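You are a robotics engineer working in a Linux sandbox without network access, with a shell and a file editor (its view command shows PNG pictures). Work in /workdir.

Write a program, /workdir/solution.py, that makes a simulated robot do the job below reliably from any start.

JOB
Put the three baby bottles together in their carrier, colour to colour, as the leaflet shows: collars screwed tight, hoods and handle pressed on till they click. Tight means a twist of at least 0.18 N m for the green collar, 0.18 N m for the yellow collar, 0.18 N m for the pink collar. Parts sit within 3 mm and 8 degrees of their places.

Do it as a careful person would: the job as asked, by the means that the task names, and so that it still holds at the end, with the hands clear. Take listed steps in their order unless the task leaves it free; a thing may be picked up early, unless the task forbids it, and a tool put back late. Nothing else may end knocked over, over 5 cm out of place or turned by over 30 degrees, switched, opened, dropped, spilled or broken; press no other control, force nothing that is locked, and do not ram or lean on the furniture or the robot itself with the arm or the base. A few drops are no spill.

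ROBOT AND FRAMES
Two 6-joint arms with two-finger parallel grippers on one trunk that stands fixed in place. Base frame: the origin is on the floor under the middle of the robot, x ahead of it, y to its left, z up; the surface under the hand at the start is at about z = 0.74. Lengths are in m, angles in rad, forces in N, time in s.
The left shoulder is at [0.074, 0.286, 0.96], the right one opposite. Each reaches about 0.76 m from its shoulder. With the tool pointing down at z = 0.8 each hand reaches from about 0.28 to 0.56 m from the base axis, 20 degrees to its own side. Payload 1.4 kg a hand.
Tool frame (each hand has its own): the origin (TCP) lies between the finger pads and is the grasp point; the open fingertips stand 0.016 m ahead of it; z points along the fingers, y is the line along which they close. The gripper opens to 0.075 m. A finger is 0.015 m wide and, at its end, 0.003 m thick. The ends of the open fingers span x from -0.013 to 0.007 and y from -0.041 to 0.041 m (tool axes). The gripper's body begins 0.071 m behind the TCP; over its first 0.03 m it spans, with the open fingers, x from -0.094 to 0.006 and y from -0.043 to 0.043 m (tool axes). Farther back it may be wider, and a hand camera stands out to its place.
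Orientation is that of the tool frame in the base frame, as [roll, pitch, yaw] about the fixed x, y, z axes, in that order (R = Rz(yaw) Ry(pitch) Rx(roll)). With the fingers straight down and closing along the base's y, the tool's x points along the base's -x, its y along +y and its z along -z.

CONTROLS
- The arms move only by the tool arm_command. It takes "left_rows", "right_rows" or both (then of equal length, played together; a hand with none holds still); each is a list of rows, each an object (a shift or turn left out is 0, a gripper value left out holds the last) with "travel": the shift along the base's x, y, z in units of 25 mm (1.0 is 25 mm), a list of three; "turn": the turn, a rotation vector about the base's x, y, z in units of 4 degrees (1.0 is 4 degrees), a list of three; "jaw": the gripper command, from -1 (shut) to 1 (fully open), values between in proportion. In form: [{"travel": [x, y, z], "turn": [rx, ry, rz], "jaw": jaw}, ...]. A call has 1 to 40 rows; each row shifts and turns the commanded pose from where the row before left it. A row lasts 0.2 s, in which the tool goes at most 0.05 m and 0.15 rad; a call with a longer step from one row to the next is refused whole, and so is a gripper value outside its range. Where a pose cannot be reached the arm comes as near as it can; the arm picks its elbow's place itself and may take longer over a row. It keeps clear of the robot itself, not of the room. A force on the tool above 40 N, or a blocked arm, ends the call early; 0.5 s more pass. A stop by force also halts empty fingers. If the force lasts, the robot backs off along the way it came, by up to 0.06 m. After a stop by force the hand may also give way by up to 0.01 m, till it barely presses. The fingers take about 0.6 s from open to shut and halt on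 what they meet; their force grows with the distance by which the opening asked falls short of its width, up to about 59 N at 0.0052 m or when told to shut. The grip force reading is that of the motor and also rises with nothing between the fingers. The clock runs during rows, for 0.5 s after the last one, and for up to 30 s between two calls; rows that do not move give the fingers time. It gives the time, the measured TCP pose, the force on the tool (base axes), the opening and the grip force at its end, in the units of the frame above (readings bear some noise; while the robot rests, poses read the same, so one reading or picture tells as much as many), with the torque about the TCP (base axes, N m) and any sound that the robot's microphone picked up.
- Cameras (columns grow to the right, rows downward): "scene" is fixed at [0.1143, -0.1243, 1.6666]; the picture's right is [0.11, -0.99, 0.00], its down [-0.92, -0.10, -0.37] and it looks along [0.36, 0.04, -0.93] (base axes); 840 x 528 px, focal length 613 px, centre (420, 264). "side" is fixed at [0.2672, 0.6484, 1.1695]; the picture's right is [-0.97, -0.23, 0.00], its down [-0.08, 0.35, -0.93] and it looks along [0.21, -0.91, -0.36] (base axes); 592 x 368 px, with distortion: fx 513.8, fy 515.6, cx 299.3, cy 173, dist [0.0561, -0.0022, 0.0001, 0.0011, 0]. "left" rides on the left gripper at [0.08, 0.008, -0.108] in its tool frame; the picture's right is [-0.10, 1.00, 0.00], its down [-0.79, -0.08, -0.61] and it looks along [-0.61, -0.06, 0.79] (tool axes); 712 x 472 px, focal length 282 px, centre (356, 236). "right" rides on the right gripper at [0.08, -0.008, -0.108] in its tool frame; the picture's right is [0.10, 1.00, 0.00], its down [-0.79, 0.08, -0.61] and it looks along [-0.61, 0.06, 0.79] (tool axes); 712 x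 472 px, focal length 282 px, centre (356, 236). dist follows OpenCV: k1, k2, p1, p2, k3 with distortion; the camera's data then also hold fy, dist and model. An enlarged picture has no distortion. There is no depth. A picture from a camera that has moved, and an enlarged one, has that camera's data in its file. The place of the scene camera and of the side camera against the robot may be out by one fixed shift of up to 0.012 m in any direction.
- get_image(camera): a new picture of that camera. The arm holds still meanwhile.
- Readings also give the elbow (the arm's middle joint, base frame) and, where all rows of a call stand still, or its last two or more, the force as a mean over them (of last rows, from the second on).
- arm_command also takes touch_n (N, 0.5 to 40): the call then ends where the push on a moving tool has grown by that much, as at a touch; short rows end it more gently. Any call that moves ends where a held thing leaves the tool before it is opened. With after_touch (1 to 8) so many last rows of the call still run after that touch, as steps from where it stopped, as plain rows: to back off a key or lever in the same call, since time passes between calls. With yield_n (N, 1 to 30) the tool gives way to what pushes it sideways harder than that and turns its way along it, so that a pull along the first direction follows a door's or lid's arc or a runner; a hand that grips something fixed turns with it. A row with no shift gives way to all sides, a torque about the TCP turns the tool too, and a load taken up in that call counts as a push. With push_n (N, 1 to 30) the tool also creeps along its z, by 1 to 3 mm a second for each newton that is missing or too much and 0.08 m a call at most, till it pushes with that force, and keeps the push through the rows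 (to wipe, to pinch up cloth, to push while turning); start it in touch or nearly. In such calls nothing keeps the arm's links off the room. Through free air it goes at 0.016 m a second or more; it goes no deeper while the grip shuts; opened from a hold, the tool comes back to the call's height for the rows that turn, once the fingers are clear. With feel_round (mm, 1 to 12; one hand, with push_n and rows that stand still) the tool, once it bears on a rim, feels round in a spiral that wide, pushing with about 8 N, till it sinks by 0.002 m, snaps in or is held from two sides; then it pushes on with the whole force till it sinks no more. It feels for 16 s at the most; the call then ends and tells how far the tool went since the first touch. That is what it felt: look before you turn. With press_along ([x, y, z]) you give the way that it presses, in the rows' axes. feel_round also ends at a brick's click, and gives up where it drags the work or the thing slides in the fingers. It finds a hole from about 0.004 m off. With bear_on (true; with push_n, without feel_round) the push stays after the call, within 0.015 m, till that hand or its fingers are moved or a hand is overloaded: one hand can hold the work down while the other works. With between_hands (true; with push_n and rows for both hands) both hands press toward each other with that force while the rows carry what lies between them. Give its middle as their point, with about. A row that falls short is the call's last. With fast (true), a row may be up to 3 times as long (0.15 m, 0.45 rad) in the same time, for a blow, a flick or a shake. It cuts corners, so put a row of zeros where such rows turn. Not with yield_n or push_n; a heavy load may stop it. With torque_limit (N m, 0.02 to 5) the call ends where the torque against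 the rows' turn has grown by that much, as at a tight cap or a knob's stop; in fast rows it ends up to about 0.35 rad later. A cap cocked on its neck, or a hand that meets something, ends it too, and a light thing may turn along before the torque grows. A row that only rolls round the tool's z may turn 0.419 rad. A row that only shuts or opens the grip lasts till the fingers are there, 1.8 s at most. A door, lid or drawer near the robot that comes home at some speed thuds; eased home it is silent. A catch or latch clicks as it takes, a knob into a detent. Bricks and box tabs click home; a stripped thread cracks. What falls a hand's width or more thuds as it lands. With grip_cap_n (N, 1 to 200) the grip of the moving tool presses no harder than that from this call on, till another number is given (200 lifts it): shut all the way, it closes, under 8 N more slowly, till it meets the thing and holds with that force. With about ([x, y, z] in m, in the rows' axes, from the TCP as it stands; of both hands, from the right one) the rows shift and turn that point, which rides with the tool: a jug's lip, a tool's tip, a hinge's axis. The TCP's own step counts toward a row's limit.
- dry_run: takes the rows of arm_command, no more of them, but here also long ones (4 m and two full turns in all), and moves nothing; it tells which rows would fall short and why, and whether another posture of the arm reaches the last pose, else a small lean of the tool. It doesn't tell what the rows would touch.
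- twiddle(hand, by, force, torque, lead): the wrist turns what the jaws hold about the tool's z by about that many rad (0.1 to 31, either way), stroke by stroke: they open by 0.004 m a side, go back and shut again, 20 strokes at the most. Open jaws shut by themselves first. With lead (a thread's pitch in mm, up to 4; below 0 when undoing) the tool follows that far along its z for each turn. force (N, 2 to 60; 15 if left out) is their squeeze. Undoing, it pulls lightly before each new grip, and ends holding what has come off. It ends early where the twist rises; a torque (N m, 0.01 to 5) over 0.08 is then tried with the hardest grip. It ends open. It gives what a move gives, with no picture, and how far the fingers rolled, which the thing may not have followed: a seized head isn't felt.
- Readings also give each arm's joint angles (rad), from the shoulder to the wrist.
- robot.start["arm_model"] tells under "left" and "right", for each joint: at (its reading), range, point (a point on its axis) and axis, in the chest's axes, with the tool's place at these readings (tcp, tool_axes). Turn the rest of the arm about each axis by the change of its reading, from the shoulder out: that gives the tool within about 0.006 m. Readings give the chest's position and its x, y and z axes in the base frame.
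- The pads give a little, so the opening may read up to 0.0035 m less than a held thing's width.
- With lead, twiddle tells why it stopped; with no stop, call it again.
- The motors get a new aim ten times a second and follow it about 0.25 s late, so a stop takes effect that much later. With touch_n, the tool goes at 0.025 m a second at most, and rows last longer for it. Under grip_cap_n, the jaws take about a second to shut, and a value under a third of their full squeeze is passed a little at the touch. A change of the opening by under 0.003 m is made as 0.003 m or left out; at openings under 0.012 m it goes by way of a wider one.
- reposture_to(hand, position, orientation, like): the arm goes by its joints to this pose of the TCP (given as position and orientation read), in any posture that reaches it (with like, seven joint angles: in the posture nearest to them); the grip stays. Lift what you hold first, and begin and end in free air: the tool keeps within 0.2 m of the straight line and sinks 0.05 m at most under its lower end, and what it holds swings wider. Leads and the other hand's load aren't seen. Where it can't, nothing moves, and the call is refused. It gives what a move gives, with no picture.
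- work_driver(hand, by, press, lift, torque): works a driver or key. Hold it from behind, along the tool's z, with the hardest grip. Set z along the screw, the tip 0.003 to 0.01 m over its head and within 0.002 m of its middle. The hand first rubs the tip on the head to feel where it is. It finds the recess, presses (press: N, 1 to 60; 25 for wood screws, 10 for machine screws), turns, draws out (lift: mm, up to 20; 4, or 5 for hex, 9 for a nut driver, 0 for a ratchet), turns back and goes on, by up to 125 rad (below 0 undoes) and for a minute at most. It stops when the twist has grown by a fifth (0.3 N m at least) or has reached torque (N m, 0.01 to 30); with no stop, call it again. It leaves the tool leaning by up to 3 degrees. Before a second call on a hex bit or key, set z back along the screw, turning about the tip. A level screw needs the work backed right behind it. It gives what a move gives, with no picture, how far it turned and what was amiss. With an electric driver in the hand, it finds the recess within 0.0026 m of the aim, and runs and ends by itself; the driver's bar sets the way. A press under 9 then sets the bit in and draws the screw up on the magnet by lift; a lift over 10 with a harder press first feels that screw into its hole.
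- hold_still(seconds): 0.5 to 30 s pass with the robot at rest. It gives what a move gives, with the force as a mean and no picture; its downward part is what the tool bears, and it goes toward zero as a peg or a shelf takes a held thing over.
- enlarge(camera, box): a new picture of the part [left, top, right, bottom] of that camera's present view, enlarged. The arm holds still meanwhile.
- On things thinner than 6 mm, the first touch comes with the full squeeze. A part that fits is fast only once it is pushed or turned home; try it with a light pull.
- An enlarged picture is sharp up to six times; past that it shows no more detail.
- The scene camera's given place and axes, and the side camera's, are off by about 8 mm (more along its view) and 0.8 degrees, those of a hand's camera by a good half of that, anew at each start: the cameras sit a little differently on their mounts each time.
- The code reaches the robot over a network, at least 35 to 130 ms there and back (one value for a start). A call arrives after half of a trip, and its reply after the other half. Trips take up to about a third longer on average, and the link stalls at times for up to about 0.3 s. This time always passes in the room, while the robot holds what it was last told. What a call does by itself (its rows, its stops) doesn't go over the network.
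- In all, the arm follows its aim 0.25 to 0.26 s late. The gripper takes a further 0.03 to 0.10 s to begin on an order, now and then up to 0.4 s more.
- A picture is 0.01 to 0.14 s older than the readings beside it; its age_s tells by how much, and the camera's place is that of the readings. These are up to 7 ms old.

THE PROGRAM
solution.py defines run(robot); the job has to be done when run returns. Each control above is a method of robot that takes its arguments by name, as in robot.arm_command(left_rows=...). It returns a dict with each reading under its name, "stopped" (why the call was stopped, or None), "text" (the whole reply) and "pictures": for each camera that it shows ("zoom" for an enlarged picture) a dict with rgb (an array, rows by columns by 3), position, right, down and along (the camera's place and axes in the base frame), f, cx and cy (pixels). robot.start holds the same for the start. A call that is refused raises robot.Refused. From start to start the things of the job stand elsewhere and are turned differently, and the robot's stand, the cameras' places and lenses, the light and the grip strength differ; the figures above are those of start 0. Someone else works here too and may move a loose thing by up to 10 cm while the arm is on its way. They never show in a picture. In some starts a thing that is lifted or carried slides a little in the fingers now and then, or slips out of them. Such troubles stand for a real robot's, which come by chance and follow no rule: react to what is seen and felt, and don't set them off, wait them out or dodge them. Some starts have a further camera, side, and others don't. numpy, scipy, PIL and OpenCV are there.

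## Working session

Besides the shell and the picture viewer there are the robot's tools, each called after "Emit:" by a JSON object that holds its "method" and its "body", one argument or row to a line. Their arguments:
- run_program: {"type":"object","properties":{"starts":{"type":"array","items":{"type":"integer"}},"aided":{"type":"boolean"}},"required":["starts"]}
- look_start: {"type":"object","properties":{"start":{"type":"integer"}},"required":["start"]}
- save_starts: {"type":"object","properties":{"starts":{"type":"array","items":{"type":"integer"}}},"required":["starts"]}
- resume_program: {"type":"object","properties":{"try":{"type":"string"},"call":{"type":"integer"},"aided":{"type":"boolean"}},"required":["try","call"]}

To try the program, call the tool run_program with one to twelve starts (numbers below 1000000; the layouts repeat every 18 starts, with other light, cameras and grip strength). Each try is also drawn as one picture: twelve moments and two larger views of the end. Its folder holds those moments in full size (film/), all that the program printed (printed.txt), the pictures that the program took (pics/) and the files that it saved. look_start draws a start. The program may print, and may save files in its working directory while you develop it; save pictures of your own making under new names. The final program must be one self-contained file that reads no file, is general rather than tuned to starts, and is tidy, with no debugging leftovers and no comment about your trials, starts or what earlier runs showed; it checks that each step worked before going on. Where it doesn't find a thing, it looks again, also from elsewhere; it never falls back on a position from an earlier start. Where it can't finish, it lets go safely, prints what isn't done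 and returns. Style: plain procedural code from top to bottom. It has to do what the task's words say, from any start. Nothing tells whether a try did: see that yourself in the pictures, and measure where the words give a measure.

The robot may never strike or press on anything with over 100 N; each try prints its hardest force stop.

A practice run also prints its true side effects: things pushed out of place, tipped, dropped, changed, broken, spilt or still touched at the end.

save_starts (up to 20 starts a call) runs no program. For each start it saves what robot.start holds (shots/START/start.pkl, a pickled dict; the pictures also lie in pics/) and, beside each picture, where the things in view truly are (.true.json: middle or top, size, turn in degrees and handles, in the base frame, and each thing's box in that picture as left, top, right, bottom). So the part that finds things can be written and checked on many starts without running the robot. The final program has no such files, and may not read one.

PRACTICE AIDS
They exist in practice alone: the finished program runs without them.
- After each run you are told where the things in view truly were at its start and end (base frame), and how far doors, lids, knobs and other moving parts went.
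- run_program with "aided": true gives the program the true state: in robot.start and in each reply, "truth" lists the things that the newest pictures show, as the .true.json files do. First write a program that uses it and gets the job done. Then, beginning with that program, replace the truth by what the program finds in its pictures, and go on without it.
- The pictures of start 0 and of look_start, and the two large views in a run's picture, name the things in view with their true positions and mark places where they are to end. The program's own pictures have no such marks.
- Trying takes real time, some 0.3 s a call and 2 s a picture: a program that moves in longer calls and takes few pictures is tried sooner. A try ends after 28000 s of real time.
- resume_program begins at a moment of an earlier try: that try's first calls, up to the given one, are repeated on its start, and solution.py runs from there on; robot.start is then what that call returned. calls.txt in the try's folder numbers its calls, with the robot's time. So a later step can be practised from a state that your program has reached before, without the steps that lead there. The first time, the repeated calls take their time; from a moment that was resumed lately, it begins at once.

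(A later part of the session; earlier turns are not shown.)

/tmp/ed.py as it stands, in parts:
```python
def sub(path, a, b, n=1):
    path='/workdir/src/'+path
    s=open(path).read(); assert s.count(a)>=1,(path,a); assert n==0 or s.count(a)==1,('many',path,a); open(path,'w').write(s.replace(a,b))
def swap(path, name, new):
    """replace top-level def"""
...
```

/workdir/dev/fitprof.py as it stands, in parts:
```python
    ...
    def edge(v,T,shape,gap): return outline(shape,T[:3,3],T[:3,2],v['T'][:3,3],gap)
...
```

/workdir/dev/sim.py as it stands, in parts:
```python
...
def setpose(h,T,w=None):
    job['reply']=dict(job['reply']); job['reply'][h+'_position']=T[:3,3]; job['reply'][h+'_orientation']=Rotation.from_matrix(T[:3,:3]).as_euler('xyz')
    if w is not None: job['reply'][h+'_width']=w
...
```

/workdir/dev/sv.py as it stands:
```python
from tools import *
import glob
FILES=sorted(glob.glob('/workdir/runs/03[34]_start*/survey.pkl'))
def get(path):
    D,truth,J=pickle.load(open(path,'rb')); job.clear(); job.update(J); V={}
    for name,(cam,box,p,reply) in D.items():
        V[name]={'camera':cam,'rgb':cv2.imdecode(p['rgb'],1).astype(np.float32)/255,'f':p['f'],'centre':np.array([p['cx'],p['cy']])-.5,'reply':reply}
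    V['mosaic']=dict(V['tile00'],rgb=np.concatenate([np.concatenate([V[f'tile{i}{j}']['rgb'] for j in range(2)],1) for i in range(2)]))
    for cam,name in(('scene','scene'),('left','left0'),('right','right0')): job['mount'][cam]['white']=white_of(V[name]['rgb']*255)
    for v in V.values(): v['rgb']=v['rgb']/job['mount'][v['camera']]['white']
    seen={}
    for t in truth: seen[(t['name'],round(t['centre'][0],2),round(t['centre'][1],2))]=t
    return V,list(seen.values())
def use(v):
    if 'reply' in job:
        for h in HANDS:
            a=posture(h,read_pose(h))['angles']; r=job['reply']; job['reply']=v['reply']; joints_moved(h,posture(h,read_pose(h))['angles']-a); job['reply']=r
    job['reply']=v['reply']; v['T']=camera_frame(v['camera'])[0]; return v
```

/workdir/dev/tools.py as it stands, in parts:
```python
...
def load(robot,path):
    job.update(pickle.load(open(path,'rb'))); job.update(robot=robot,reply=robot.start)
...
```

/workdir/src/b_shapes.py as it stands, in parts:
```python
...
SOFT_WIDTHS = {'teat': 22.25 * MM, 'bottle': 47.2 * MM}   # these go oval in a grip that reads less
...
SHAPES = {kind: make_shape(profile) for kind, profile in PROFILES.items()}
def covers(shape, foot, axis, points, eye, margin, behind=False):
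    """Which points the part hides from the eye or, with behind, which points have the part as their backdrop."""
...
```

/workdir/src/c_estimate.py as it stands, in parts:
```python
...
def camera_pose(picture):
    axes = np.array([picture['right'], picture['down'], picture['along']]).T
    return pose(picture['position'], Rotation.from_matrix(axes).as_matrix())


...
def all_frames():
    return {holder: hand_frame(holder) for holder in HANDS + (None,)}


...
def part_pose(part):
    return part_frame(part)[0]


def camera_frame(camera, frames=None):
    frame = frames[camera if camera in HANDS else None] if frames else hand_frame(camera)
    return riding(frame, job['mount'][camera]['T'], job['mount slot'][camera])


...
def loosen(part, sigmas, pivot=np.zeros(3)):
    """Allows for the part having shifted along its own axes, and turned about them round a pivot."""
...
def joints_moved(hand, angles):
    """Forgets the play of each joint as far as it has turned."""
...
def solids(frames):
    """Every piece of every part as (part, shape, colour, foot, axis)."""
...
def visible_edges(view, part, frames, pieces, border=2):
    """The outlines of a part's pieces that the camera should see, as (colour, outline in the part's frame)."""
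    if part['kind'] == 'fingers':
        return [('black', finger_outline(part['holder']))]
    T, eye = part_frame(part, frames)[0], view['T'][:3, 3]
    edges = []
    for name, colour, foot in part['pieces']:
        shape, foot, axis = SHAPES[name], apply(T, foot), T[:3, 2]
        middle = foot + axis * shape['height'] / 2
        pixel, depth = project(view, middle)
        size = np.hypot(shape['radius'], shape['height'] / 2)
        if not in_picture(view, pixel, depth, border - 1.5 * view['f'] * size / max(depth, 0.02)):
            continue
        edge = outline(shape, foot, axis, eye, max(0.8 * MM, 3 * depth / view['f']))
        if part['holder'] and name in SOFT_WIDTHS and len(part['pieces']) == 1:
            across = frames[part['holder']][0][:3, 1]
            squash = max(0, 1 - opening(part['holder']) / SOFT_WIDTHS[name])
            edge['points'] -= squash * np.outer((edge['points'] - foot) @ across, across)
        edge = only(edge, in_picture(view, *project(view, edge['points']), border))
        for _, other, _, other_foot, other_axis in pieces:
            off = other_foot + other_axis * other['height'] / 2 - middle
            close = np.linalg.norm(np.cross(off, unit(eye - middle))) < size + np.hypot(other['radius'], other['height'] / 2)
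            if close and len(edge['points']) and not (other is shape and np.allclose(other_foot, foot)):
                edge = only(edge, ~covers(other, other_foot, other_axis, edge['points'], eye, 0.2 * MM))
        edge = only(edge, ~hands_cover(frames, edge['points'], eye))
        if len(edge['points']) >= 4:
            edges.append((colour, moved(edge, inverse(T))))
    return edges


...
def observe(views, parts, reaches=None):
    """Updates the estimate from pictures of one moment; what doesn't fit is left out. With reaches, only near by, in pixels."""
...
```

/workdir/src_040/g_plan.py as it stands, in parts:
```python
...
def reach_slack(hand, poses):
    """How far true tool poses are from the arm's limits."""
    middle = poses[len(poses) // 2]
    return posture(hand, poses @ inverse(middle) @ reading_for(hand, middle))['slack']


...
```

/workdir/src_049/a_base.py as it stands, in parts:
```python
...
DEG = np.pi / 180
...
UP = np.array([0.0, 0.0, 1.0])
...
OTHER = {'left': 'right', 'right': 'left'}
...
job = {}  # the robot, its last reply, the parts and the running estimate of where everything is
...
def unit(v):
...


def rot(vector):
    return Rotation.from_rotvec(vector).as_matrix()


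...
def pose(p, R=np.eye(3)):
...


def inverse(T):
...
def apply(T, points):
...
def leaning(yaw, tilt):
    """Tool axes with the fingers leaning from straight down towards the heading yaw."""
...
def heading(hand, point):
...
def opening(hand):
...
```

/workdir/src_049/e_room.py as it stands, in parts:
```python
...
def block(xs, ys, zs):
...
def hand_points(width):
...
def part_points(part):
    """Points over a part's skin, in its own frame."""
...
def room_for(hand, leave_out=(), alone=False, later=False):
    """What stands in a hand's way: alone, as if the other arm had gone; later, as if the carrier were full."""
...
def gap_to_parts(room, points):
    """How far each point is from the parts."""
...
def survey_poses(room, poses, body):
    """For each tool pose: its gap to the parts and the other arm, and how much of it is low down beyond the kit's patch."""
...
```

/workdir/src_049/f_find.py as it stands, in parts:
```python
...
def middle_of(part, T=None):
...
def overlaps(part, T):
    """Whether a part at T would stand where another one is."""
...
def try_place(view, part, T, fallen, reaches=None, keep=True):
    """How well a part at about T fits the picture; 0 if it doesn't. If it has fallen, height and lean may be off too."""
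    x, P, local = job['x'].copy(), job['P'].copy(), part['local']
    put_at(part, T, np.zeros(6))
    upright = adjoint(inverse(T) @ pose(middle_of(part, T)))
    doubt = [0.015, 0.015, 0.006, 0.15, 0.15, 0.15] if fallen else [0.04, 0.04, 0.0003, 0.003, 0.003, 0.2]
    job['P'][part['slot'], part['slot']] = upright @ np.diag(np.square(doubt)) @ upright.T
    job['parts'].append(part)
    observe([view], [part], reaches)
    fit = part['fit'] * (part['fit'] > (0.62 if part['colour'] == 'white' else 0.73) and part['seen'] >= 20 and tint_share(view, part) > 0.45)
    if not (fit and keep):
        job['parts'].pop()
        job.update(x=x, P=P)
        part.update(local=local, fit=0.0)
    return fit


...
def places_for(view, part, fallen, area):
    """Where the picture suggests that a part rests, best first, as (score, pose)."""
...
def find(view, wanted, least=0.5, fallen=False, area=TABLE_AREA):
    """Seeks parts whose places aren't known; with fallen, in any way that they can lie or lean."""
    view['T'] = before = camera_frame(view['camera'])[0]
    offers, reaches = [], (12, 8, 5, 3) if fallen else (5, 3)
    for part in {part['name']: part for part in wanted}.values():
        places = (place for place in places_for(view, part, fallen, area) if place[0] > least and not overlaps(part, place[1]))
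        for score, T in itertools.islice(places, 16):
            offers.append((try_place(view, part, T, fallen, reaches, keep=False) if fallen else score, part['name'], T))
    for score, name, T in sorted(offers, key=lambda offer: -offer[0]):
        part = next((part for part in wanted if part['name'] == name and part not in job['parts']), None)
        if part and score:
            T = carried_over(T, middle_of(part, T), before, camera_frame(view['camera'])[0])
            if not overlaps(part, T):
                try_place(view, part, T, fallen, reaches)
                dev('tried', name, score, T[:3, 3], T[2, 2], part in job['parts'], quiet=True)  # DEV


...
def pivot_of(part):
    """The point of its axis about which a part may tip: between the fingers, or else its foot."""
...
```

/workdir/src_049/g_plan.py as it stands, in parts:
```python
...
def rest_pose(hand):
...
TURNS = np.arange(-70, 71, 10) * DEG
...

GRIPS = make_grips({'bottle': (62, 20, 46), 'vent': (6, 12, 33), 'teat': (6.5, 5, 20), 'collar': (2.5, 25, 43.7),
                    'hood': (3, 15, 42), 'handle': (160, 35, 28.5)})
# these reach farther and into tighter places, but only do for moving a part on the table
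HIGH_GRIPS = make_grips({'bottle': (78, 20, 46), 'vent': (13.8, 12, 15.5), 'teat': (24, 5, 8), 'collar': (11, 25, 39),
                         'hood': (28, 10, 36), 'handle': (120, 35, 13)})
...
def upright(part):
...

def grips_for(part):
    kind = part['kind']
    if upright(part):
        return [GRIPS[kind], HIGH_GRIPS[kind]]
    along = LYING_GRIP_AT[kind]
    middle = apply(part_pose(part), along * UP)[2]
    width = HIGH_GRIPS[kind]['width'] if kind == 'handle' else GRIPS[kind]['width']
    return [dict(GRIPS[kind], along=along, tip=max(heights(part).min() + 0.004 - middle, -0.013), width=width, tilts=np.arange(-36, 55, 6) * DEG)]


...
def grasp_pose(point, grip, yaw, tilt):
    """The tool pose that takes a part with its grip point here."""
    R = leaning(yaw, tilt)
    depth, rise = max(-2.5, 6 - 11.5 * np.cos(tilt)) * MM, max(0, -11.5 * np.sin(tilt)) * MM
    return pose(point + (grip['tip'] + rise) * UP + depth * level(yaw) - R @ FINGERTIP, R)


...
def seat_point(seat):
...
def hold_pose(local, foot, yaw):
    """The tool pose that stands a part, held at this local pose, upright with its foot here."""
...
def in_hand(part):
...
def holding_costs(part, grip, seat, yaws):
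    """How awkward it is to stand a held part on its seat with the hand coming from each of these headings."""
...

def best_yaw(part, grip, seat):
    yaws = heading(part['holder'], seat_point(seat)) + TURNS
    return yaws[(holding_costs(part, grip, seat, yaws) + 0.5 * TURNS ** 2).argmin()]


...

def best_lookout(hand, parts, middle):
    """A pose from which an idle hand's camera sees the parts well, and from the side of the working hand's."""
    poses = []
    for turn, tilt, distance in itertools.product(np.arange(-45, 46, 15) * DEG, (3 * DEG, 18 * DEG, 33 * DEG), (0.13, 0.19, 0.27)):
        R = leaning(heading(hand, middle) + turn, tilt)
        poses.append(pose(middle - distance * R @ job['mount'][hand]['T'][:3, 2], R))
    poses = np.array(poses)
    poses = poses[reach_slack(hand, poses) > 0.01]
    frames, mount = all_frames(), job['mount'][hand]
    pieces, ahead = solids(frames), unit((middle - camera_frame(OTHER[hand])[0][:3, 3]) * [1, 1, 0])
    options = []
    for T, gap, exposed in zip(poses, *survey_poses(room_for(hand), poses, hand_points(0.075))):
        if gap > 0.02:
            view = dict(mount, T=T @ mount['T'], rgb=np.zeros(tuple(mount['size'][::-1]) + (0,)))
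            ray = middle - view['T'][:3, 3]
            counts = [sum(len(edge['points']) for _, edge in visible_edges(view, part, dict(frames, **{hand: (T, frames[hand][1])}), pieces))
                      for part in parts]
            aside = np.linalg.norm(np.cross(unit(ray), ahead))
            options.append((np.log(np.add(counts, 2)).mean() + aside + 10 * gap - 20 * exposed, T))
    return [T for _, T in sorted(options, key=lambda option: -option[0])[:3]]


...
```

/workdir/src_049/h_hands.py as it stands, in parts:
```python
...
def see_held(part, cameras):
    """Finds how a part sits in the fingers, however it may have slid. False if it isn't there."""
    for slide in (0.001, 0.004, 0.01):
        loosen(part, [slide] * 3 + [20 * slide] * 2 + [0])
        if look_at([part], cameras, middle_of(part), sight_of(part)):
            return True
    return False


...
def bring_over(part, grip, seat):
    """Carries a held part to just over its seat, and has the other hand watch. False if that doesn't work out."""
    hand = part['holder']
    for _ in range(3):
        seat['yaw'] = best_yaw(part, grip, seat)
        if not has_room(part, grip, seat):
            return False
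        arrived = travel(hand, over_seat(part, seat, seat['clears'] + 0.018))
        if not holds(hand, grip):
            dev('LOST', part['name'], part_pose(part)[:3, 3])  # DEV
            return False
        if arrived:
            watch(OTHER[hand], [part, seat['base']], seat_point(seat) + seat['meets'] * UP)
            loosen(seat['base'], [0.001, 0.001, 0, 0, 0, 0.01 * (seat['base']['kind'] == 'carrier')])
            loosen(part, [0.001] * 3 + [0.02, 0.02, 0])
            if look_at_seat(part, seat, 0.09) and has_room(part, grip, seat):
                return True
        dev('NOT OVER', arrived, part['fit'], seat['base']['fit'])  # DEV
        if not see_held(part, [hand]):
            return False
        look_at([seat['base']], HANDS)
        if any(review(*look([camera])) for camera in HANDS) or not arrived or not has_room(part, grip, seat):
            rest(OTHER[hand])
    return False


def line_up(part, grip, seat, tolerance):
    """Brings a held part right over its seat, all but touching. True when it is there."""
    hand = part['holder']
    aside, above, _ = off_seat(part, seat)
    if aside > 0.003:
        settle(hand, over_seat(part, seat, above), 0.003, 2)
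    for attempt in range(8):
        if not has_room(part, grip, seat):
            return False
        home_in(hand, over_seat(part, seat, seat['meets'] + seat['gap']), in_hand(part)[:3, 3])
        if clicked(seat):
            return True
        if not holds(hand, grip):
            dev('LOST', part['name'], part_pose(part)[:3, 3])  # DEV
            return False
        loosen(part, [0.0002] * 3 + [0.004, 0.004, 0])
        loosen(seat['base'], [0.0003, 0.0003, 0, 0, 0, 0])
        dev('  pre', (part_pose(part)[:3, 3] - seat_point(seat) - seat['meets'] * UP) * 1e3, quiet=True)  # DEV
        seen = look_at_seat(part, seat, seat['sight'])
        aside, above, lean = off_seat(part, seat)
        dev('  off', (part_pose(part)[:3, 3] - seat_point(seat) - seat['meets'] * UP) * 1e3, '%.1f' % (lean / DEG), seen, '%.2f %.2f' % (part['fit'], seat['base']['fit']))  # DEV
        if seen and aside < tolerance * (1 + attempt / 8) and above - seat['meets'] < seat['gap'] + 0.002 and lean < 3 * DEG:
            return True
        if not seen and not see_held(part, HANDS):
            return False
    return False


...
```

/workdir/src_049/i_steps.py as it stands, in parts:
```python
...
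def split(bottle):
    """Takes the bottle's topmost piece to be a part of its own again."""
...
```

View /workdir/view/a.png

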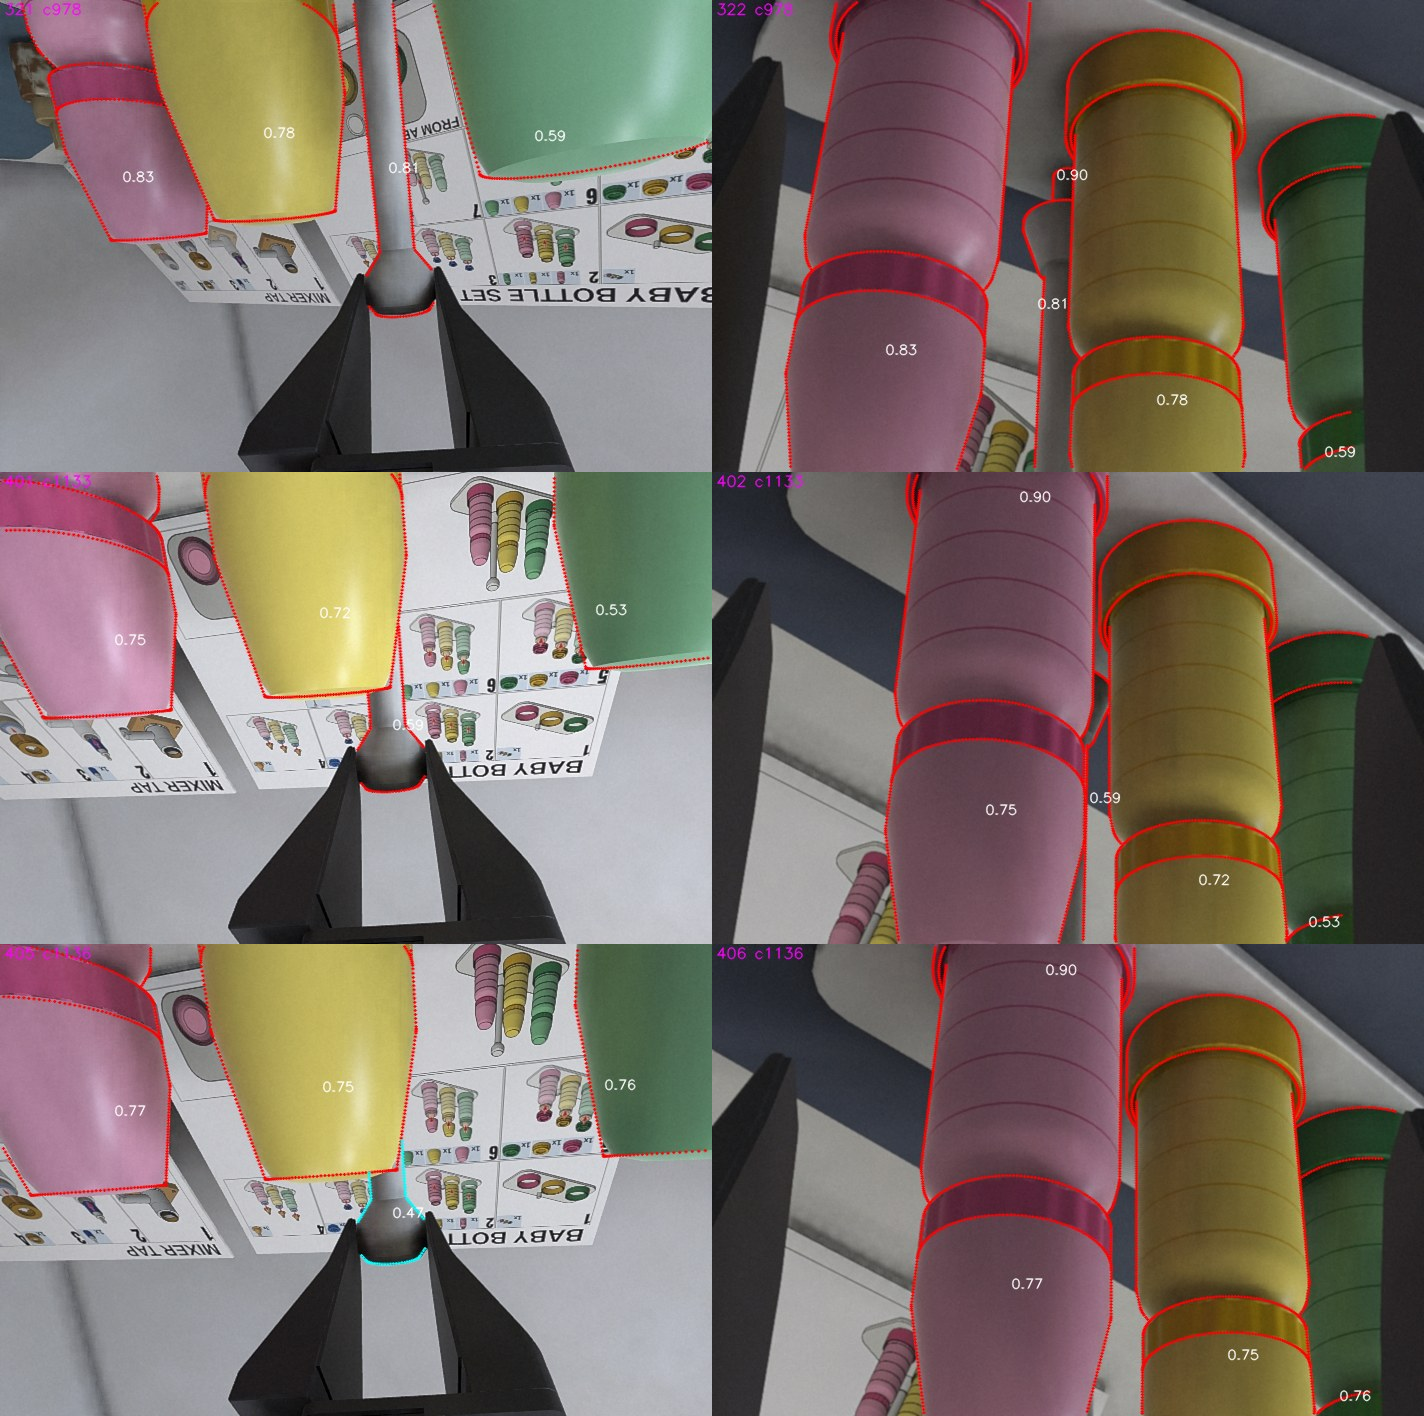

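```bash
cd /workdir; ls -t dev | head -40; ls shots | tr '\n' ' '; cat dev/sim.py; ls dev | grep -i -E "find|fall"
```

```text
t_handle_cmp.py
t_handle.py
t_points.py
__pycache__
x_grip.py
sim.py
t_map.py
t_tint.py
t_squash.py
t_pair.py
tools.py
hooks.py
bundle.py
t_ov.py
t_station.py
x_handle.py
an_cal.py
x_cal.py
t_refit.py
x_reach.py
t_far2.py
t_bulge.py
t_b.py
t_fit.py
an_line.py
x_nudge.py
t_route.py
t_far.py
t_free.py
t_find.py
fitprof.py
sv.py
lay.py
handview.py
prof.py
fing2.py
fing.py
an6.py
an5.py
an3.py
0 1 10 11 12 13 14 15 16 17 2 3 4 5 500 501 502 503 504 505 506 507 508 509 510 511 512 513 514 515 516 517 518 519 6 7 8 9 from lay import *
HANDLES={0:(.58,-.24),1:(.67,-.37),2:(.59,-.15),3:(.68,-.18),4:(.37,-.17),5:(.47,-.08),6:(.37,-.35),7:(.36,-.2),9:(.52,-.31),10:(.41,-.22),12:(.28,-.16),13:(.62,-.27),14:(.527,-.202),15:(.32,-.36),16:(.43,-.31)}
class Fake:
    Refused=KeyError
    def __init__(s,n): s.start=pickle.load(open(f'/workdir/shots/{n}/start.pkl','rb'))
    def get_image(s,camera): return s.start
def setpose(h,T,w=None):
    job['reply']=dict(job['reply']); job['reply'][h+'_position']=T[:3,3]; job['reply'][h+'_orientation']=Rotation.from_matrix(T[:3,:3]).as_euler('xyz')
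    if w is not None: job['reply'][h+'_width']=w
def all_truth(n):
    import glob
    L=layout(n)
    for m in range(500,520):
        if m%18==n: L+=layout(m)
    for f in glob.glob('/workdir/runs/03[34]_start*/survey.pkl'):
        if int(f.split('start')[1].split('/')[0])%18==n: L+=pickle.load(open(f,'rb'))[1]
    out=[]
    for t in L:
        if not any(t['name']==u['name'] and np.hypot(*np.subtract(t['centre'],u['centre'])[:2])<.01 for u in out): out.append(t)
    return out
def setup(n):
    job.clear(); start_job(Fake(n)); list_kit(); from_truth([t for t in all_truth(n) if 'handle' not in t['name']])
    job['parts'].append(add_part('handle','white',pose([*HANDLES.get(n,(.45,-.42)),TABLE]),np.zeros(6)))
    job['kit']=list(job['parts']); mark_patch()
    for h in HANDS: setpose(h,rest_pose(h))
import i_steps as S
def fake():
    def take(p,g,c): p['c']=c; p['g']=g; return True
    def deliver(p,g,seat):
        c=p['c']; out.append(f"{p['kind'][:2]}:{c['hand'][0]}{c['tilt']/DEG:.0f}/{c['cost']:.1f}")
        if p['kind'] in('bottle','handle'): put_at(p,pose(seat_point(seat)),np.zeros(6)); p['loose']=False
        else: join(p,seat['base'],seat['at'])
    def set_down(p,g,spots):
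        c=p['c']; h=c['hand']; pt=grip_point(p,g); local=inverse(grasp_pose(pt,g,heading(h,pt)+c['turn'],c['tilt']))@part_pose(p)
        cost,T,spot=best_set_down(h,p,local,spots)
        out.append(f"SHIFT({p['name']} {pt[:2].round(2)} {h[0]}{c['tilt']/DEG:.0f} tip{g['tip']*1e3:.0f} c{c['cost']:.1f} ->{spot[:2].round(2)} lean{np.degrees(np.arccos(min(1,(T@local)[2,2]))):.0f})"); put_at(p,pose(spot),np.zeros(6))
    def tighten(b):
        c=split(b); s=longest_stroke(c,b); join(c,b,UP*.1015); job['tight'].add(b['colour']); out.append(f"tw{s['span']/DEG:.0f}" if np.isfinite(s['cost']) else 'NOSTROKE')
    def sweep(p):
        b=best_sweep(p); out.append(f"SWEEP({p['name']} {b})")
        if b: P=sweep_poses(p,*b[1]); put_at(p,pose((P[-1]-P[1])[:3,3])@part_pose(p),np.zeros(6)); out.append(str(part_pose(p)[:3,3])+'   ')
        return b is not None
    S.sweep=sweep
    S.take,S.deliver,S.set_down,S.tighten=take,deliver,set_down,tighten
out=[]
if __name__=='__main__':
  fake()
  for n in (map(int,sys.argv[1:]) if sys.argv[1:] else range(18)):
    setup(n); out.clear(); t0=time.time()
    try:
        for _ in range(30):
            if not S.advance(): break
    except Exception as e: out.append(repr(e))
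    print(f"L{n}",' '.join(o for o in out if not(o[2]==':' and float(o.split('/')[1])<4) and o!='tw90'),'%.0fs'%(time.time()-t0),flush=True)
t_find.py
```

```bash
cd /workdir; cat dev/t_find.py dev/lay.py dev/x_handle.py; ls shots/3 shots/3/pics; ls runs/049_start60/pics | tail -30
```

```text
from sv import *
import time
names=sys.argv[1].split(',')
for f in FILES:
    V,truth=get(f); job['reply']=V['scene']['reply']; list_kit(); TP=truth_parts(truth); t0=time.time(); out=f.split('/')[-2][9:]
    for name in names:
        v=use(V[name]); job['tried']=[]
        if job['parts']: observe(v,job['parts'])
        find_missing(v); rej=[]
        for n,s,p,ok,fit,sh in job['tried']:
            d=min([np.linalg.norm((T[:3,3]-p)[:2]) for k,c,T,t in TP if f'{c} {k}'==n]+[9])
            if 'handle' in n: out+=f' [H {s:.2f} {fit:.2f} {ok}]'
            elif d<.04 and not ok: rej.append(f'{n.split()[1]} {fit:.2f}')
            elif d>=.04 and ok: out+=f" (FALSE {n} {s:.2f} {fit:.2f} {sh:.2f})"
        out+=f" |{len(job['parts'])} {rej[:4] if rej else ''}"
    err=[min(np.linalg.norm((T[:3,3]-part_pose(p)[:3,3])[:2]) for k,c,T,t in TP+[(p['kind'],p['colour'],np.eye(4),0)] if f'{c} {k}'==p['name']) for p in job['parts'] if p['kind']!='handle']
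    print(out,'err %.1f'%(max(err+[0])*1e3),[p['name'] for p in missing()],'%.1fs'%(time.time()-t0))
from tools import *
import json,glob
def layout(n):
    seen={}
    for f in glob.glob(f'/workdir/shots/{n}/pics/*.true.json'):
        d=json.load(open(f)); d=d if isinstance(d,list) else d.get('things',d.get('truth'))
        for t in d: seen[(t['name'],tuple(t.get('centre',t.get('middle'))))]=t
    return list(seen.values())
if __name__=='__main__':
    for n in range(18):
        L=layout(n); P=truth_parts(L); car=[p for p in P if p[0]=='carrier'][0][2]
        R=np.array([apply(car,r) for r in RING_AT.values()])
        print(n,len(L),np.round(car[:2,3],2),round(np.degrees(np.arctan2(car[1,0],car[0,0]))),'L',np.linalg.norm((R-arm_base('left'))[:,:2],axis=1),'R',np.linalg.norm((R-arm_base('right'))[:,:2],axis=1),[np.round(t['centre'][:2],2) for t in L if 'handle' in t['name']])
from tools import *
import resource
def run(robot):
    start_job(robot); list_kit(); survey()
    for _ in range(2):
        search(True)
        if open_seats('handle'): fit_one('handle',open_seats('handle'))
    leave_off()
    print('handle loose',the('handle')['loose'],'clicks',job['clicks'])
shots/3:
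pics
start.pkl

shots/3/pics:
000_left.json
000_left.png
000_left.true.json
000_right.json
000_right.png
000_right.true.json
000_scene.json
000_scene.png
000_scene.true.json
000_side.json
000_side.png
000_side.true.json
964_zoom.json
964_zoom.png
968_zoom.json
968_zoom.png
969_zoom.json
969_zoom.png
976_zoom.json
976_zoom.png
977_zoom.json
977_zoom.png
979_zoom.json
979_zoom.png
980_zoom.json
980_zoom.png
982_zoom.json
982_zoom.png
983_zoom.json
983_zoom.png
986_zoom.json
986_zoom.png
987_zoom.json
987_zoom.png
992_zoom.json
992_zoom.png
993_zoom.json
993_zoom.png
996_right.json
996_right.png
998_zoom.json
998_zoom.png
```

```bash
cd /workdir; cat runs/049_start60/pics/996_right.json; echo; ls runs/049_start60/pics | grep png | sort -n | head -30 | tr '\n' ' '; cat > dev/t_find2.py <<'E'
"""true and false finds of the handle in the survey's pictures"""
from sim import *
import re,os,f_find
def picture(f,camera):
    d=json.load(open(f[:-3]+'json')); rgb=cv2.imread(f)[:,:,::-1]; white=job['mount'][camera]['white']
    if camera in HANDS: setpose(camera,camera_pose(d)@inverse(job['mount'][camera]['T']),0.075)
    return {'camera':camera,'T':camera_frame(camera)[0],'f':d['f'],'centre':np.array([d['cx'],d['cy']])-.5,'rgb':np.minimum(rgb/(255*white),1/white.max()).astype(np.float32)}
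def load_first(run):
    c=min(int(os.path.basename(f)[1:-4]) for f in glob.glob(run+'/c*.pkl')); d=pickle.load(open(f'{run}/c{c}.pkl','rb')); job.clear(); job.update(d); job['reply']=d['last']
    for h in HANDS: setpose(h,rest_pose(h),.075)
    return c
if __name__=='__main__':
  fallen=sys.argv[1]=='f'
  for run in sys.argv[2:]:
    run='/workdir/runs/'+run; c=load_first(run); pics=sorted((int(os.path.basename(f).split('_')[0]),f) for f in glob.glob(run+'/pics/*.png')); pics=[f for n,f in pics if 3<n<c]
    out=run[-7:]; t0=time.time()
    for f in [None]+[f for f in pics if 'zoom' not in f][:4:(3 if fallen else 1)]:
        load_first(run); h=the('handle'); true=part_pose(h); job['parts'].remove(h)
        if f is None:
            t=[picture(g,'scene') for g in pics if 'zoom' in g and np.linalg.norm(np.array(json.load(open(g[:-3]+'json'))['position'])[2]-1.66)<.2][:4]
            v=dict(t[0],rgb=np.vstack([np.hstack([t[0]['rgb'],t[1]['rgb']]),np.hstack([t[2]['rgb'],t[3]['rgb']])]))
        else:
            cam=f.split('_')[-1][:-4]; v=picture(f,cam); joints_moved(cam,np.ones(6))
        observe([v],job['parts']); v['T']=camera_frame(v['camera'])[0]; T_,F_=[0],[(0,0,0,0)]
        places=(p for p in places_for(v,h,fallen,TABLE_AREA) if p[0]>.5 and not overlaps(h,p[1]) and (not hasattr(f_find,'is_propped') or f_find.is_propped(h,p[1])))
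        for score,T in itertools.islice(places,16):
            x,P=job['x'].copy(),job['P'].copy()
            ok=try_place(v,h,T,fallen,(12,8,5,3) if fallen else (5,3))
            if ok:
                E=part_pose(h); job['parts'].remove(h)
                if np.linalg.norm((E-true)[:3,3])<.02 and E[2,2]>.9: T_.append(ok)
                else: F_.append((ok,score,round(E[2,2],2),E[:2,3].round(2)))
            job.update(x=x,P=P)
        b=max(F_,key=lambda a:a[0]); out+=f" | {v['camera'][0]} T{max(T_):.2f}"+(f" F{b[0]:.2f} s{b[1]:.2f} z{b[2]} {b[3]} n{len(F_)-1}" if b[0] else '')
    print(out,'%.0fs'%(time.time()-t0),flush=True)
E
cd dev; export OMP_NUM_THREADS=1; R=($(cd ../runs; ls -d 049_*)); (python3 t_find2.py u ${R[@]:0:5} & python3 t_find2.py u ${R[@]:5:5}; wait)
```

```text
{"position": [0.5527, -0.3024, 0.8545], "right": [0.1488, 0.9864, -0.0701], "down": [0.1859, 0.0418, 0.9817], "along": [0.9713, -0.159, -0.1771], "f": 281.6, "cx": 356.0, "cy": 236.0, "age_s": 0.044}
000_left.png 000_right.png 000_scene.png 000_side.png 001_scene.png 002_left.png 003_right.png 007_zoom.png 008_zoom.png 009_zoom.png 010_zoom.png 012_zoom.png 013_left.png 016_zoom.png 017_left.png 021_zoom.png 022_right.png 024_zoom.png 025_right.png 030_right.png 032_zoom.png 037_zoom.png 041_zoom.png 042_zoom.png 055_zoom.png 056_zoom.png 069_zoom.png 070_zoom.png 082_zoom.png 083_zoom.png start53 | s T0.99 | l T0.00 F0.86 s0.54 z1.0 [0.77 0.29] n3 | l T0.00 | r T0.96 3s
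start58 | s T1.00 | l T0.99 F0.64 s0.57 z1.0 [ 0.4  -0.21] n1 | l T0.99 | r T0.95 F0.63 s0.52 z1.0 [ 0.69 -0.29] n1 3s
start60 | s T0.97 | l T0.00 F0.70 s0.55 z1.0 [0.78 0.16] n3 | l T0.00 | r T0.92 3s
start54 | s T1.00 | l T0.90 F0.85 s0.63 z1.0 [0.71 0.25] n8 | l T0.89 | r T0.91 3s
start55 | s T0.83 | l T0.65 | l T0.00 | r T0.00 3s
start62 | s T1.00 | l T0.00 F0.74 s0.53 z1.0 [0.8  0.28] n1 | l T0.99 | r T0.00 F0.69 s0.63 z1.0 [0.71 0.45] n2 3s
start63 | s T0.98 | l T0.94 | l T0.96 F0.76 s0.55 z1.0 [ 0.56 -0.38] n2 | r T0.93 4s
start56 | s T1.00 | l T0.84 | l T0.86 F0.71 s0.51 z1.0 [ 0.65 -0.21] n3 | r T0.84 | r T0.96 F0.75 s0.58 z1.0 [0.26 0.33] n3 4s
start64 | s T0.97 | l T0.99 F0.69 s0.57 z1.0 [ 0.42 -0.27] n3 | l T0.00 | r T0.96 3s
start57 | s T0.92 F0.74 s0.78 z1.0 [0.61 0.12] n1 | l T0.00 | l T0.76 | r T0.83 | r T0.83 F0.77 s0.66 z1.0 [0.27 0.46] n3 4s
```

```bash
cd /workdir; grep -h -E "ASKEW" runs/049*/log.txt | cut -c1-200; grep -h -E " sits amber" runs/049*/log.txt | cut -c1-200 | awk '{print $7,$8,$9,$10,$NF}' | tr '\n' ';'; n=$(grep -n "ASKEW amber" runs/049_start54/log.txt | head -1 | cut -d: -f1); sed -n "$((n-14)),$((n+30))p" runs/049_start54/log.txt | grep -v -E "home|creep|travel" | sed 's/  */ /g' | cut -c1-200
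```

```text
1366s c729 t1161 ASKEW amber teat 0.8 1.9 5.3 0.96 TRUE [0.521, -0.104] z0.861 y-104.0 t5
2351s c984 t1506 ASKEW white handle 1.1 -0.8 14.3 0.63
2407s c1022 t1565 ASKEW white handle 2.7 0.0 16.0 0.65
0.3 0.3 0.0 0.96 t0;0.2 0.4 0.1 0.98 t0;0.6 0.1 0.0 0.97 t0;0.2 0.5 0.1 0.98 t0;0.4 0.2 0.2 0.97 t0;0.3 0.3 0.1 0.96 t0;0.3 0.1 0.2 0.96 t0;0.2 0.1 0.2 0.96 t0;0.6 0.4 0.2 0.97 t0;0.7 0.4 0.1 0.91 t0;0.4 0.7 0.1 0.98 t0;0.4 0.8 0.1 0.96 t0;0.2 0.1 0.1 0.97 t0;0.2 0.4 0.1 0.91 t0;0.2 0.4 0.1 0.96 t0;0.7 0.3 0.1 0.98 t0;0.5 0.5 0.0 0.96 t0;0.4 0.3 0.2 0.95 t0;0.0 0.1 0.1 0.97 t0;0.5 0.1 0.0 0.97 t0;0.3 0.3 0.1 0.96 t0;0.1 0.4 0.1 0.96 t0;0.1 0.1 0.1 0.96 t0;0.3 0.4 0.3 0.96 t0;0.7 0.3 0.2 0.94 t0;1358s c724 t1159 pre [-0. -0.1 2. ]
1361s c726 t1159 [v235 left ho0.88/101 bo0.87/136 ho0.94/18 bo0.90/195 bo0.88/161 te1.00/126]
1361s c726 t1159 [v236 right bo0.88/178 bo0.65/105 bo0.84/241 te0.87/151]
1361s c726 t1159 off [ 0.2 -0.3 1.8] 0.2 True 0.93 0.87
1366s c729 t1161 [v237 left ho0.92/135 bo0.81/131 ho1.00/26 bo0.92/196 bo0.89/219 te0.99/129]
1366s c729 t1161 [v238 right bo0.77/180 bo0.64/105 bo0.88/249 te0.94/199]
1366s c729 t1161 ASKEW amber teat 0.8 1.9 5.3 0.96 TRUE [0.521, -0.104] z0.861 y-104.0 t5
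1373s c733 t1172 [v239 scene ]
1378s c735 t1176 [v240 right ]
1380s c737 t1176 [v241 left ]
1380s c737 t1176 [v242 right bo0.97/146 bo0.92/133 bo1.00/66 ca0.91/798]
1380s c737 t1176 sits yellow bottle 0.4 -0.0 0.4 0.97 TRUE [0.52, -0.102] z0.747 y100.0 t0
1380s c737 t1176 == next amber teat [ 0.519 -0.092] right 2.3 <teat c737>
1384s c739 t1180 [v243 right ]
1386s c741 t1182 [v244 right bo0.90/203 bo0.90/175 bo0.88/392 ca0.92/108 te0.94/203]
1387s c742 t1184 at amber teat right tilt 33 turn 0 miss [-0.25 -1.127 -0.273] 0.94
1394s c745 t1188 [v245 right bo0.15/150 bo1.00/7 bo0.86/355 te0.91/159]
1394s c745 t1188 held [ 7.5 0.1 22.4] [-0.2 -1.2] 0.0211 0.91
1404s c749 t1194 [v246 left ho0.97/113 co0.98/153 bo0.53/168 ho0.91/22 bo0.78/202 bo0.86/275 ca0.98/48 te0.98/93]
1404s c749 t1194 [v247 right ]
1404s c749 t1194 refit yellow bottle 0.54 [v248 left ho0.97/113 co0.98/153 bo0.53/168 ho0.91/22 bo0.78/202 bo0.86/275 ca0.98/48 te0.98/93]
1404s c749 t1194 refit yellow bottle 0.54 [v249 right ]
1404s c749 t1194 refit yellow bottle 0.54 [v250 left ho0.97/113 co0.98/153 bo0.53/168 ho0.91/22 bo0.78/202 bo0.86/275 ca0.98/48 te0.98/93]
1404s c749 t1194 refit yellow bottle 0.54 [v251 right ]
1404s c749 t1194 refit yellow bottle 0.54 [v252 left ho0.97/113 co0.98/153 bo0.18/143 ho0.91/22 bo0.78/202 bo0.86/275 ca0.98/48 te0.98/93]
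1405s c749 t1194 refit yellow bottle 0.54 [v253 right bo0.01/213]
1405s c749 t1194 <over c749>
1409s c751 t1194 [v254 left ho0.93/156 bo0.94/102 ho0.80/45 bo0.73/315 bo0.86/284 ca1.00/35 te1.00/132 ve0.06/138]
1409s c751 t1194 [v255 right bo0.95/166 bo0.87/110 bo0.87/238 ca0.91/68 te1.00/90 ve0.00/131]
1411s c751 t1194 refit blue vent 0.0297 [v256 left ho0.93/156 bo0.94/102 ho0.80/45 bo0.73/315 bo0.86/284 ca1.00/35 te1.00/132 ve0.07/140]
1411s c751 t1194 refit blue vent 0.0297 [v257 right bo0.95/166 bo0.87/110 bo0.87/238 ca0.91/68 te1.00/90 ve0.00/128]
```

```bash
cd /workdir; n=$(grep -n "LOST" runs/049_start55/log.txt | head -1 | cut -d: -f1); sed -n "$((n-8)),$((n+75))p" runs/049_start55/log.txt | grep -v -E "home|creep|travel|  File|^ +" | sed 's/  */ /g' | cut -c1-200
```

```text
926s c393 t605 REPLY stopped in row 3 (left hand): the held thing left the tool; the commanded pose is now the measured one None []
940s c395 t610 LOST amber teat [ 0.566 -0.007 0.872]
949s c399 t620 FORGET amber teat [ 0.563 -0.005 0.89 ]
953s c401 t624 [v126 scene ]
957s c403 t628 [v127 right ]
959s c405 t628 [v128 left ]
959s c405 t628 [v129 right bo1.00/146 ca0.91/547 bo0.89/140]
959s c405 t628 sits green bottle 0.5 -0.0 0.3 1.00 TRUE [0.563, -0.006] z0.747 y125.0 t0
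976s c410 t633 searched scene ['amber teat'] [v130 scene ]
997s c415 t646 searched left ['amber teat'] [v131 left ho0.93/28 ho0.92/79 ho0.97/38 co0.97/99 bo0.88/162 co0.96/99 ca0.85/195 bo0.84/51 ha0.64/119 co0.94/127]
1020s c421 t663 searched right ['amber teat'] [v132 right ho1.00/37 ho0.84/115 ho0.90/138 co0.96/130 bo0.89/183 co0.95/120 ca0.74/242 bo0.78/124 ha0.89/76 co0.98/133]
1044s c427 t682 searched left ['amber teat'] [v133 left bo0.73/64 ho0.98/52 ho1.00/39 ho1.00/20 co0.93/87 bo0.89/150 co0.97/98 ca0.82/240 bo0.92/85 ha0.82/34 co0.98/129]
1063s c433 t702 searched right ['amber teat'] [v134 right bo0.65/62 ho1.00/60 bo0.90/260 co0.97/153 ca0.86/345 bo0.85/226 co0.98/144]
1080s c439 t716 searched left ['amber teat'] [v135 left bo0.58/156 ca0.84/244 bo0.83/90 co1.00/26]
1101s c445 t728 searched right ['amber teat'] [v136 right bo0.57/141 ho1.00/86 ho0.92/108 ho0.95/139 co0.98/132 bo0.90/209 co0.97/131 ca0.88/296 bo0.87/212 ha0.77/189 co1.00/67]
1124s c451 t746 searched left ['amber teat'] [v137 left bo0.53/147 ho0.84/19 ho0.98/80 ho0.96/91 co1.00/99 bo0.88/57 co0.96/110 ca0.87/298 bo0.96/50 co0.95/147]
1145s c457 t763 searched right ['amber teat'] [v138 right bo0.65/155 ho0.93/118 co0.72/18 bo0.90/216 co0.95/166 ca0.77/375 bo0.87/219 ha0.78/250 co0.98/169]
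1164s c463 t781 searched left ['amber teat'] [v139 left bo0.55/151 ho0.98/66 ho0.98/66 co0.98/83 bo0.85/13 co0.94/34 ca0.81/257 bo0.83/178 co0.97/125]
1180s c469 t799 searched right ['amber teat'] [v140 right bo0.57/159 bo0.88/72 co0.97/163 ca0.89/389 bo0.84/244 co0.98/138]
1200s c474 t810 tried amber teat 0.80 [ 0.605 -0.035 0.776] -1.00 True
1200s c474 t810 searched scene [] [v141 scene ]
1210s c476 t825 [v142 right bo0.49/45 te0.00/45]
1213s c477 t825 closely amber teat False [ 0.607 -0.036 0.776] [-0.009 0.016 -1. ] [v143 right bo0.49/45 ho0.96/73 co0.98/63 bo0.71/154 co0.99/82 ca0.75/102 bo0.77/100 co1.00/68] TRUE [0.564, -0.007] 
1236s c483 t834 searched left ['amber teat'] [v144 left ho0.93/28 ho0.92/79 ho1.00/34 co0.98/98 bo0.91/160 co0.96/101 ca0.89/192 bo0.95/41 ha0.69/120 co0.97/128]
1262s c489 t851 searched right ['amber teat'] [v145 right ho1.00/45 ho0.87/119 ho0.87/113 co0.98/132 bo0.90/186 co0.98/123 ca0.74/264 bo0.84/122 ha0.82/90 co0.97/139]
1285s c495 t870 searched left ['amber teat'] [v146 left bo0.63/73 ho1.00/52 ho1.00/43 ho1.00/20 co0.93/87 bo0.90/152 co0.95/98 ca0.82/242 bo0.93/82 ha0.78/37 co0.95/129]
1306s c501 t890 searched right ['amber teat'] [v147 right bo0.57/70 ho1.00/57 bo0.93/260 co0.94/155 ca0.87/362 bo0.87/224 co0.97/145]
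1324s c507 t905 searched left ['amber teat'] [v148 left bo0.60/156 ca0.82/240 bo0.85/79 co1.00/26]
1347s c513 t917 searched right ['amber teat'] [v149 right bo0.57/143 ho1.00/86 ho0.94/107 ho0.89/137 co0.98/132 bo0.90/207 co0.98/131 ca0.82/293 bo0.86/207 ha0.83/189 co1.00/78]
1374s c519 t936 searched left ['amber teat'] [v150 left bo0.55/146 ho1.00/22 ho0.95/80 ho0.93/90 co0.99/101 bo0.88/66 co0.96/109 ca0.85/302 bo0.94/53 co0.93/149]
1402s c525 t955 searched right ['amber teat'] [v151 right bo0.69/154 ho0.95/115 co0.82/39 bo0.90/211 co0.96/165 ca0.79/374 bo0.86/216 ha0.76/258 co0.99/167]
1427s c531 t973 searched left ['amber teat'] [v152 left bo0.56/154 ho1.00/66 ho1.00/66 co0.94/81 bo0.91/11 co0.97/38 ca0.80/255 bo0.78/178 co0.97/123]
```

```bash
cd /workdir; cat > /tmp/e3.py <<'E'
import sys; sys.path.insert(0,'/tmp')
from ed import *
sub('c_estimate.py',"""        if part['holder'] and name in SOFT_WIDTHS and len(part['pieces']) == 1:
""","""        if part['holder'] and len(part['pieces']) == 1 and opening(part['holder']) > 0.7 * SOFT_WIDTHS.get(name, 1):
""")
sub('g_plan.py',"'teat': (6.5, 5, 20)","'teat': (8.5, 9, 20)")
sub('g_plan.py',"'teat': (24, 5, 8)","'teat': (24, 9, 8)")
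sub('g_plan.py',"depth, rise = max(-2.5, 6 - 11.5 * np.cos(tilt)) * MM, max","depth, rise = -4 * np.cos(2 * tilt) * MM, max")
sub('g_plan.py',"""def grips_for(part):
    kind = part['kind']
    if upright(part):
        return [GRIPS[kind], HIGH_GRIPS[kind]]
""","""def perched(part):
    \"\"\"Whether a vent or teat is on a bottle, where the usual grip would take hold of what is under it too.\"\"\"
    return part['kind'] in ('vent', 'teat') and part_pose(part)[2, 3] > TABLE + 0.08


def grips_for(part):
    kind = part['kind']
    if upright(part):
        return [HIGH_GRIPS[kind]] if perched(part) else [GRIPS[kind], HIGH_GRIPS[kind]]
""")
swap('f_find.py','overlaps','''
def can_rest(part, T):
    """A part can't be where another one is, and a tall one doesn't lean without a prop."""
    middle, own = middle_of(part, T), SHAPES[part['pieces'][0][0]]
    for other, shape, _, foot, axis in solids(all_frames()) if part['kind'] != 'carrier' else []:
        along = np.clip((middle - foot) @ axis, 0, shape['height'])
        if other is not part and np.linalg.norm(middle - foot - along * axis) < 0.6 * (shape['radius'] + own['radius']):
            return False
    if own['height'] < 0.1 or not 0.15 < abs(T[2, 2]) < 0.98:
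        return True
    points = apply(T, part_points(part))
    return gap_to_parts(room_for('left', [part], True), points[points[:, 2] > TABLE + 0.015]).min() < 0.008
''')
sub('f_find.py',"place[0] > least and not overlaps(part, place[1])","place[0] > least and can_rest(part, place[1])")
sub('f_find.py',"if not overlaps(part, T):","if can_rest(part, T):")
sub('f_find.py',"(0.62 if part['colour'] == 'white' else 0.73)","(0.82 if part['kind'] == 'handle' else 0.73)")
E
python3 /tmp/e3.py; cd dev; sed -i "s/not overlaps(h,p\[1\]) and (not hasattr(f_find,'is_propped') or f_find.is_propped(h,p\[1\]))/can_rest(h,p[1])/" t_find2.py; export OMP_NUM_THREADS=1; R=($(cd ../runs; ls -d 049_*)); (timeout 560 python3 t_find2.py f ${R[@]:0:3} & timeout 560 python3 t_find2.py f ${R[@]:5:3}; wait)
```

```text
start58 | s T1.00 F1.00 s0.90 z-1.0 [ 0.39 -0.16] n1 | l T0.99 F0.86 s0.78 z-1.0 [ 0.38 -0.14] n2 166s
start53 | s T0.99 F0.90 s0.87 z-1.0 [ 0.34 -0.29] n1 | l T0.00 185s
start54 | s T1.00 F1.00 s0.99 z-1.0 [ 0.57 -0.25] n1 | l T0.94 F0.88 s0.74 z-0.01 [ 0.57 -0.23] n4 154s
start60 | s T0.97 F0.89 s0.90 z-1.0 [ 0.38 -0.33] n1 | l T0.00 178s
start55 | s T0.83 | l T0.00 143s
start62 | s T1.00 F0.85 s0.97 z-1.0 [ 0.28 -0.29] n2 | l T0.00 158s
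```

```bash
cd /workdir; cat > /tmp/e4.py <<'E'
import sys; sys.path.insert(0,'/tmp')
from ed import *
sub('f_find.py',"if own['height'] < 0.1 or not 0.15 < abs(T[2, 2]) < 0.98:","if own['height'] < 0.1 or abs(T[2, 2]) < 0.15 or T[2, 2] > 0.98:")
sub('g_plan.py',"""def best_yaw(part, grip, seat):
    yaws = heading(part['holder'], seat_point(seat)) + TURNS
    return yaws[(holding_costs(part, grip, seat, yaws) + 0.5 * TURNS ** 2).argmin()]
""","""def hidden_shares(hand, poses, points, parts):
    \"\"\"For each tool pose, what share of the points other parts hide from the hand's camera.\"\"\"
    eyes = np.repeat((poses @ job['mount'][hand]['T'])[:, :3, 3], len(points), axis=0)
    hidden = np.zeros(len(eyes), bool)
    for part, shape, _, foot, axis in solids(all_frames()):
        if part not in parts:
            hidden |= covers(shape, foot, axis, np.tile(points, (len(poses), 1)), eyes, 0)
    return hidden.reshape(len(poses), -1).mean(1)


def best_yaw(part, grip, seat):
    \"\"\"The heading from which a held part is easiest to stand on its seat, and stays in the camera's sight.\"\"\"
    hand, yaws = part['holder'], heading(part['holder'], seat_point(seat)) + TURNS
    poses = np.array([hold_pose(in_hand(part), seat_point(seat), yaw) for yaw in yaws])
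    hidden = hidden_shares(hand, poses, seat_point(seat) + part_points(part)[::3], [part, seat['base']])
    return yaws[(holding_costs(part, grip, seat, yaws) + 0.5 * TURNS ** 2 + 1.5 * hidden).argmin()]
""")
swap('g_plan.py','best_lookout','''
def best_lookout(hand, parts, middle):
    """Poses from which an idle hand's camera sees the parts well, and from the side of the working hand's."""
    mount, poses, costs = job['mount'][hand], [], []
    for turn, tilt, roll, distance in itertools.product(range(-45, 46, 15), (3, 18, 33), (-70, 0, 70), (0.13, 0.19, 0.27, 0.35)):
        R = leaning(heading(hand, middle) + turn * DEG, tilt * DEG) @ rot(UP * roll * DEG)
        poses.append(pose(middle - distance * R @ mount['T'][:3, 2], R) @ pose(-mount['T'][:3, 3]))
        costs.append(0.6 * (roll != 0))
    poses, costs = (np.array(values)[reach_slack(hand, np.array(poses)) > 0.01] for values in (poses, costs))
    gap, exposed = survey_poses(room_for(hand), poses, hand_points(0.075))
    frames, ahead = all_frames(), unit((middle - camera_frame(OTHER[hand])[0][:3, 3]) * [1, 1, 0])
    costs += 3 * hidden_shares(hand, poses, middle + block(*[(-10, 0, 10)] * 3), parts) + 20 * exposed - 10 * gap
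    costs -= np.linalg.norm(np.cross((poses @ mount['T'])[:, :3, 2], ahead), axis=1)
    pieces, options = solids(frames), []
    for i in [i for i in np.argsort(costs) if gap[i] > 0.02][:40]:
        view = dict(mount, T=poses[i] @ mount['T'], rgb=np.zeros(tuple(mount['size'][::-1]) + (0,)))
        there = dict(frames, **{hand: (poses[i], frames[hand][1])})
        counts = [sum(len(edge['points']) for _, edge in visible_edges(view, part, there, pieces)) for part in parts]
        options.append((costs[i] - np.log(np.add(counts, 2)).mean(), i))
    return [poses[i] for _, i in sorted(options)[:3]]
''')
sub('g_plan.py',"poses.append(pose(middle - distance * R @ mount['T'][:3, 2], R) @ pose(-mount['T'][:3, 3]))","poses.append(pose(middle - distance * R @ mount['T'][:3, 2], R))")
sub('h_hands.py',"loosen(part, [slide] * 3 + [20 * slide] * 2 + [0])","loosen(part, [slide] * 3 + [20 * slide] * 2 + [0], pivot_of(part))")
sub('h_hands.py',"loosen(part, [0.001] * 3 + [0.02, 0.02, 0])","loosen(part, [0.001] * 3 + [0.02, 0.02, 0], pivot_of(part))",0)
sub('h_hands.py',"loosen(part, [0.0002] * 3 + [0.004, 0.004, 0])","loosen(part, [0.0002] * 3 + [0.004, 0.004, 0], pivot_of(part))")
E
python3 /tmp/e4.py; grep -n "def covers" -A22 src/b_shapes.py | grep -n eye
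```

```text
1:46:def covers(shape, foot, axis, points, eye, margin, behind=False):
2:47-    """Which points the part hides from the eye or, with behind, which points have the part as their backdrop."""
3:48-    ray = unit(eye - points) * (-1 if behind else 1)
12:57-    leave = np.minimum(np.minimum((-b + root) / a, ends[1]), np.inf if behind else np.linalg.norm(eye - points, axis=1))
22:67-def outline(shape, foot, axis, eye, gap):
23:68-    """Points on the outline that the eye sees, the way along it, the way out of the part, and which lie on the bore."""
```

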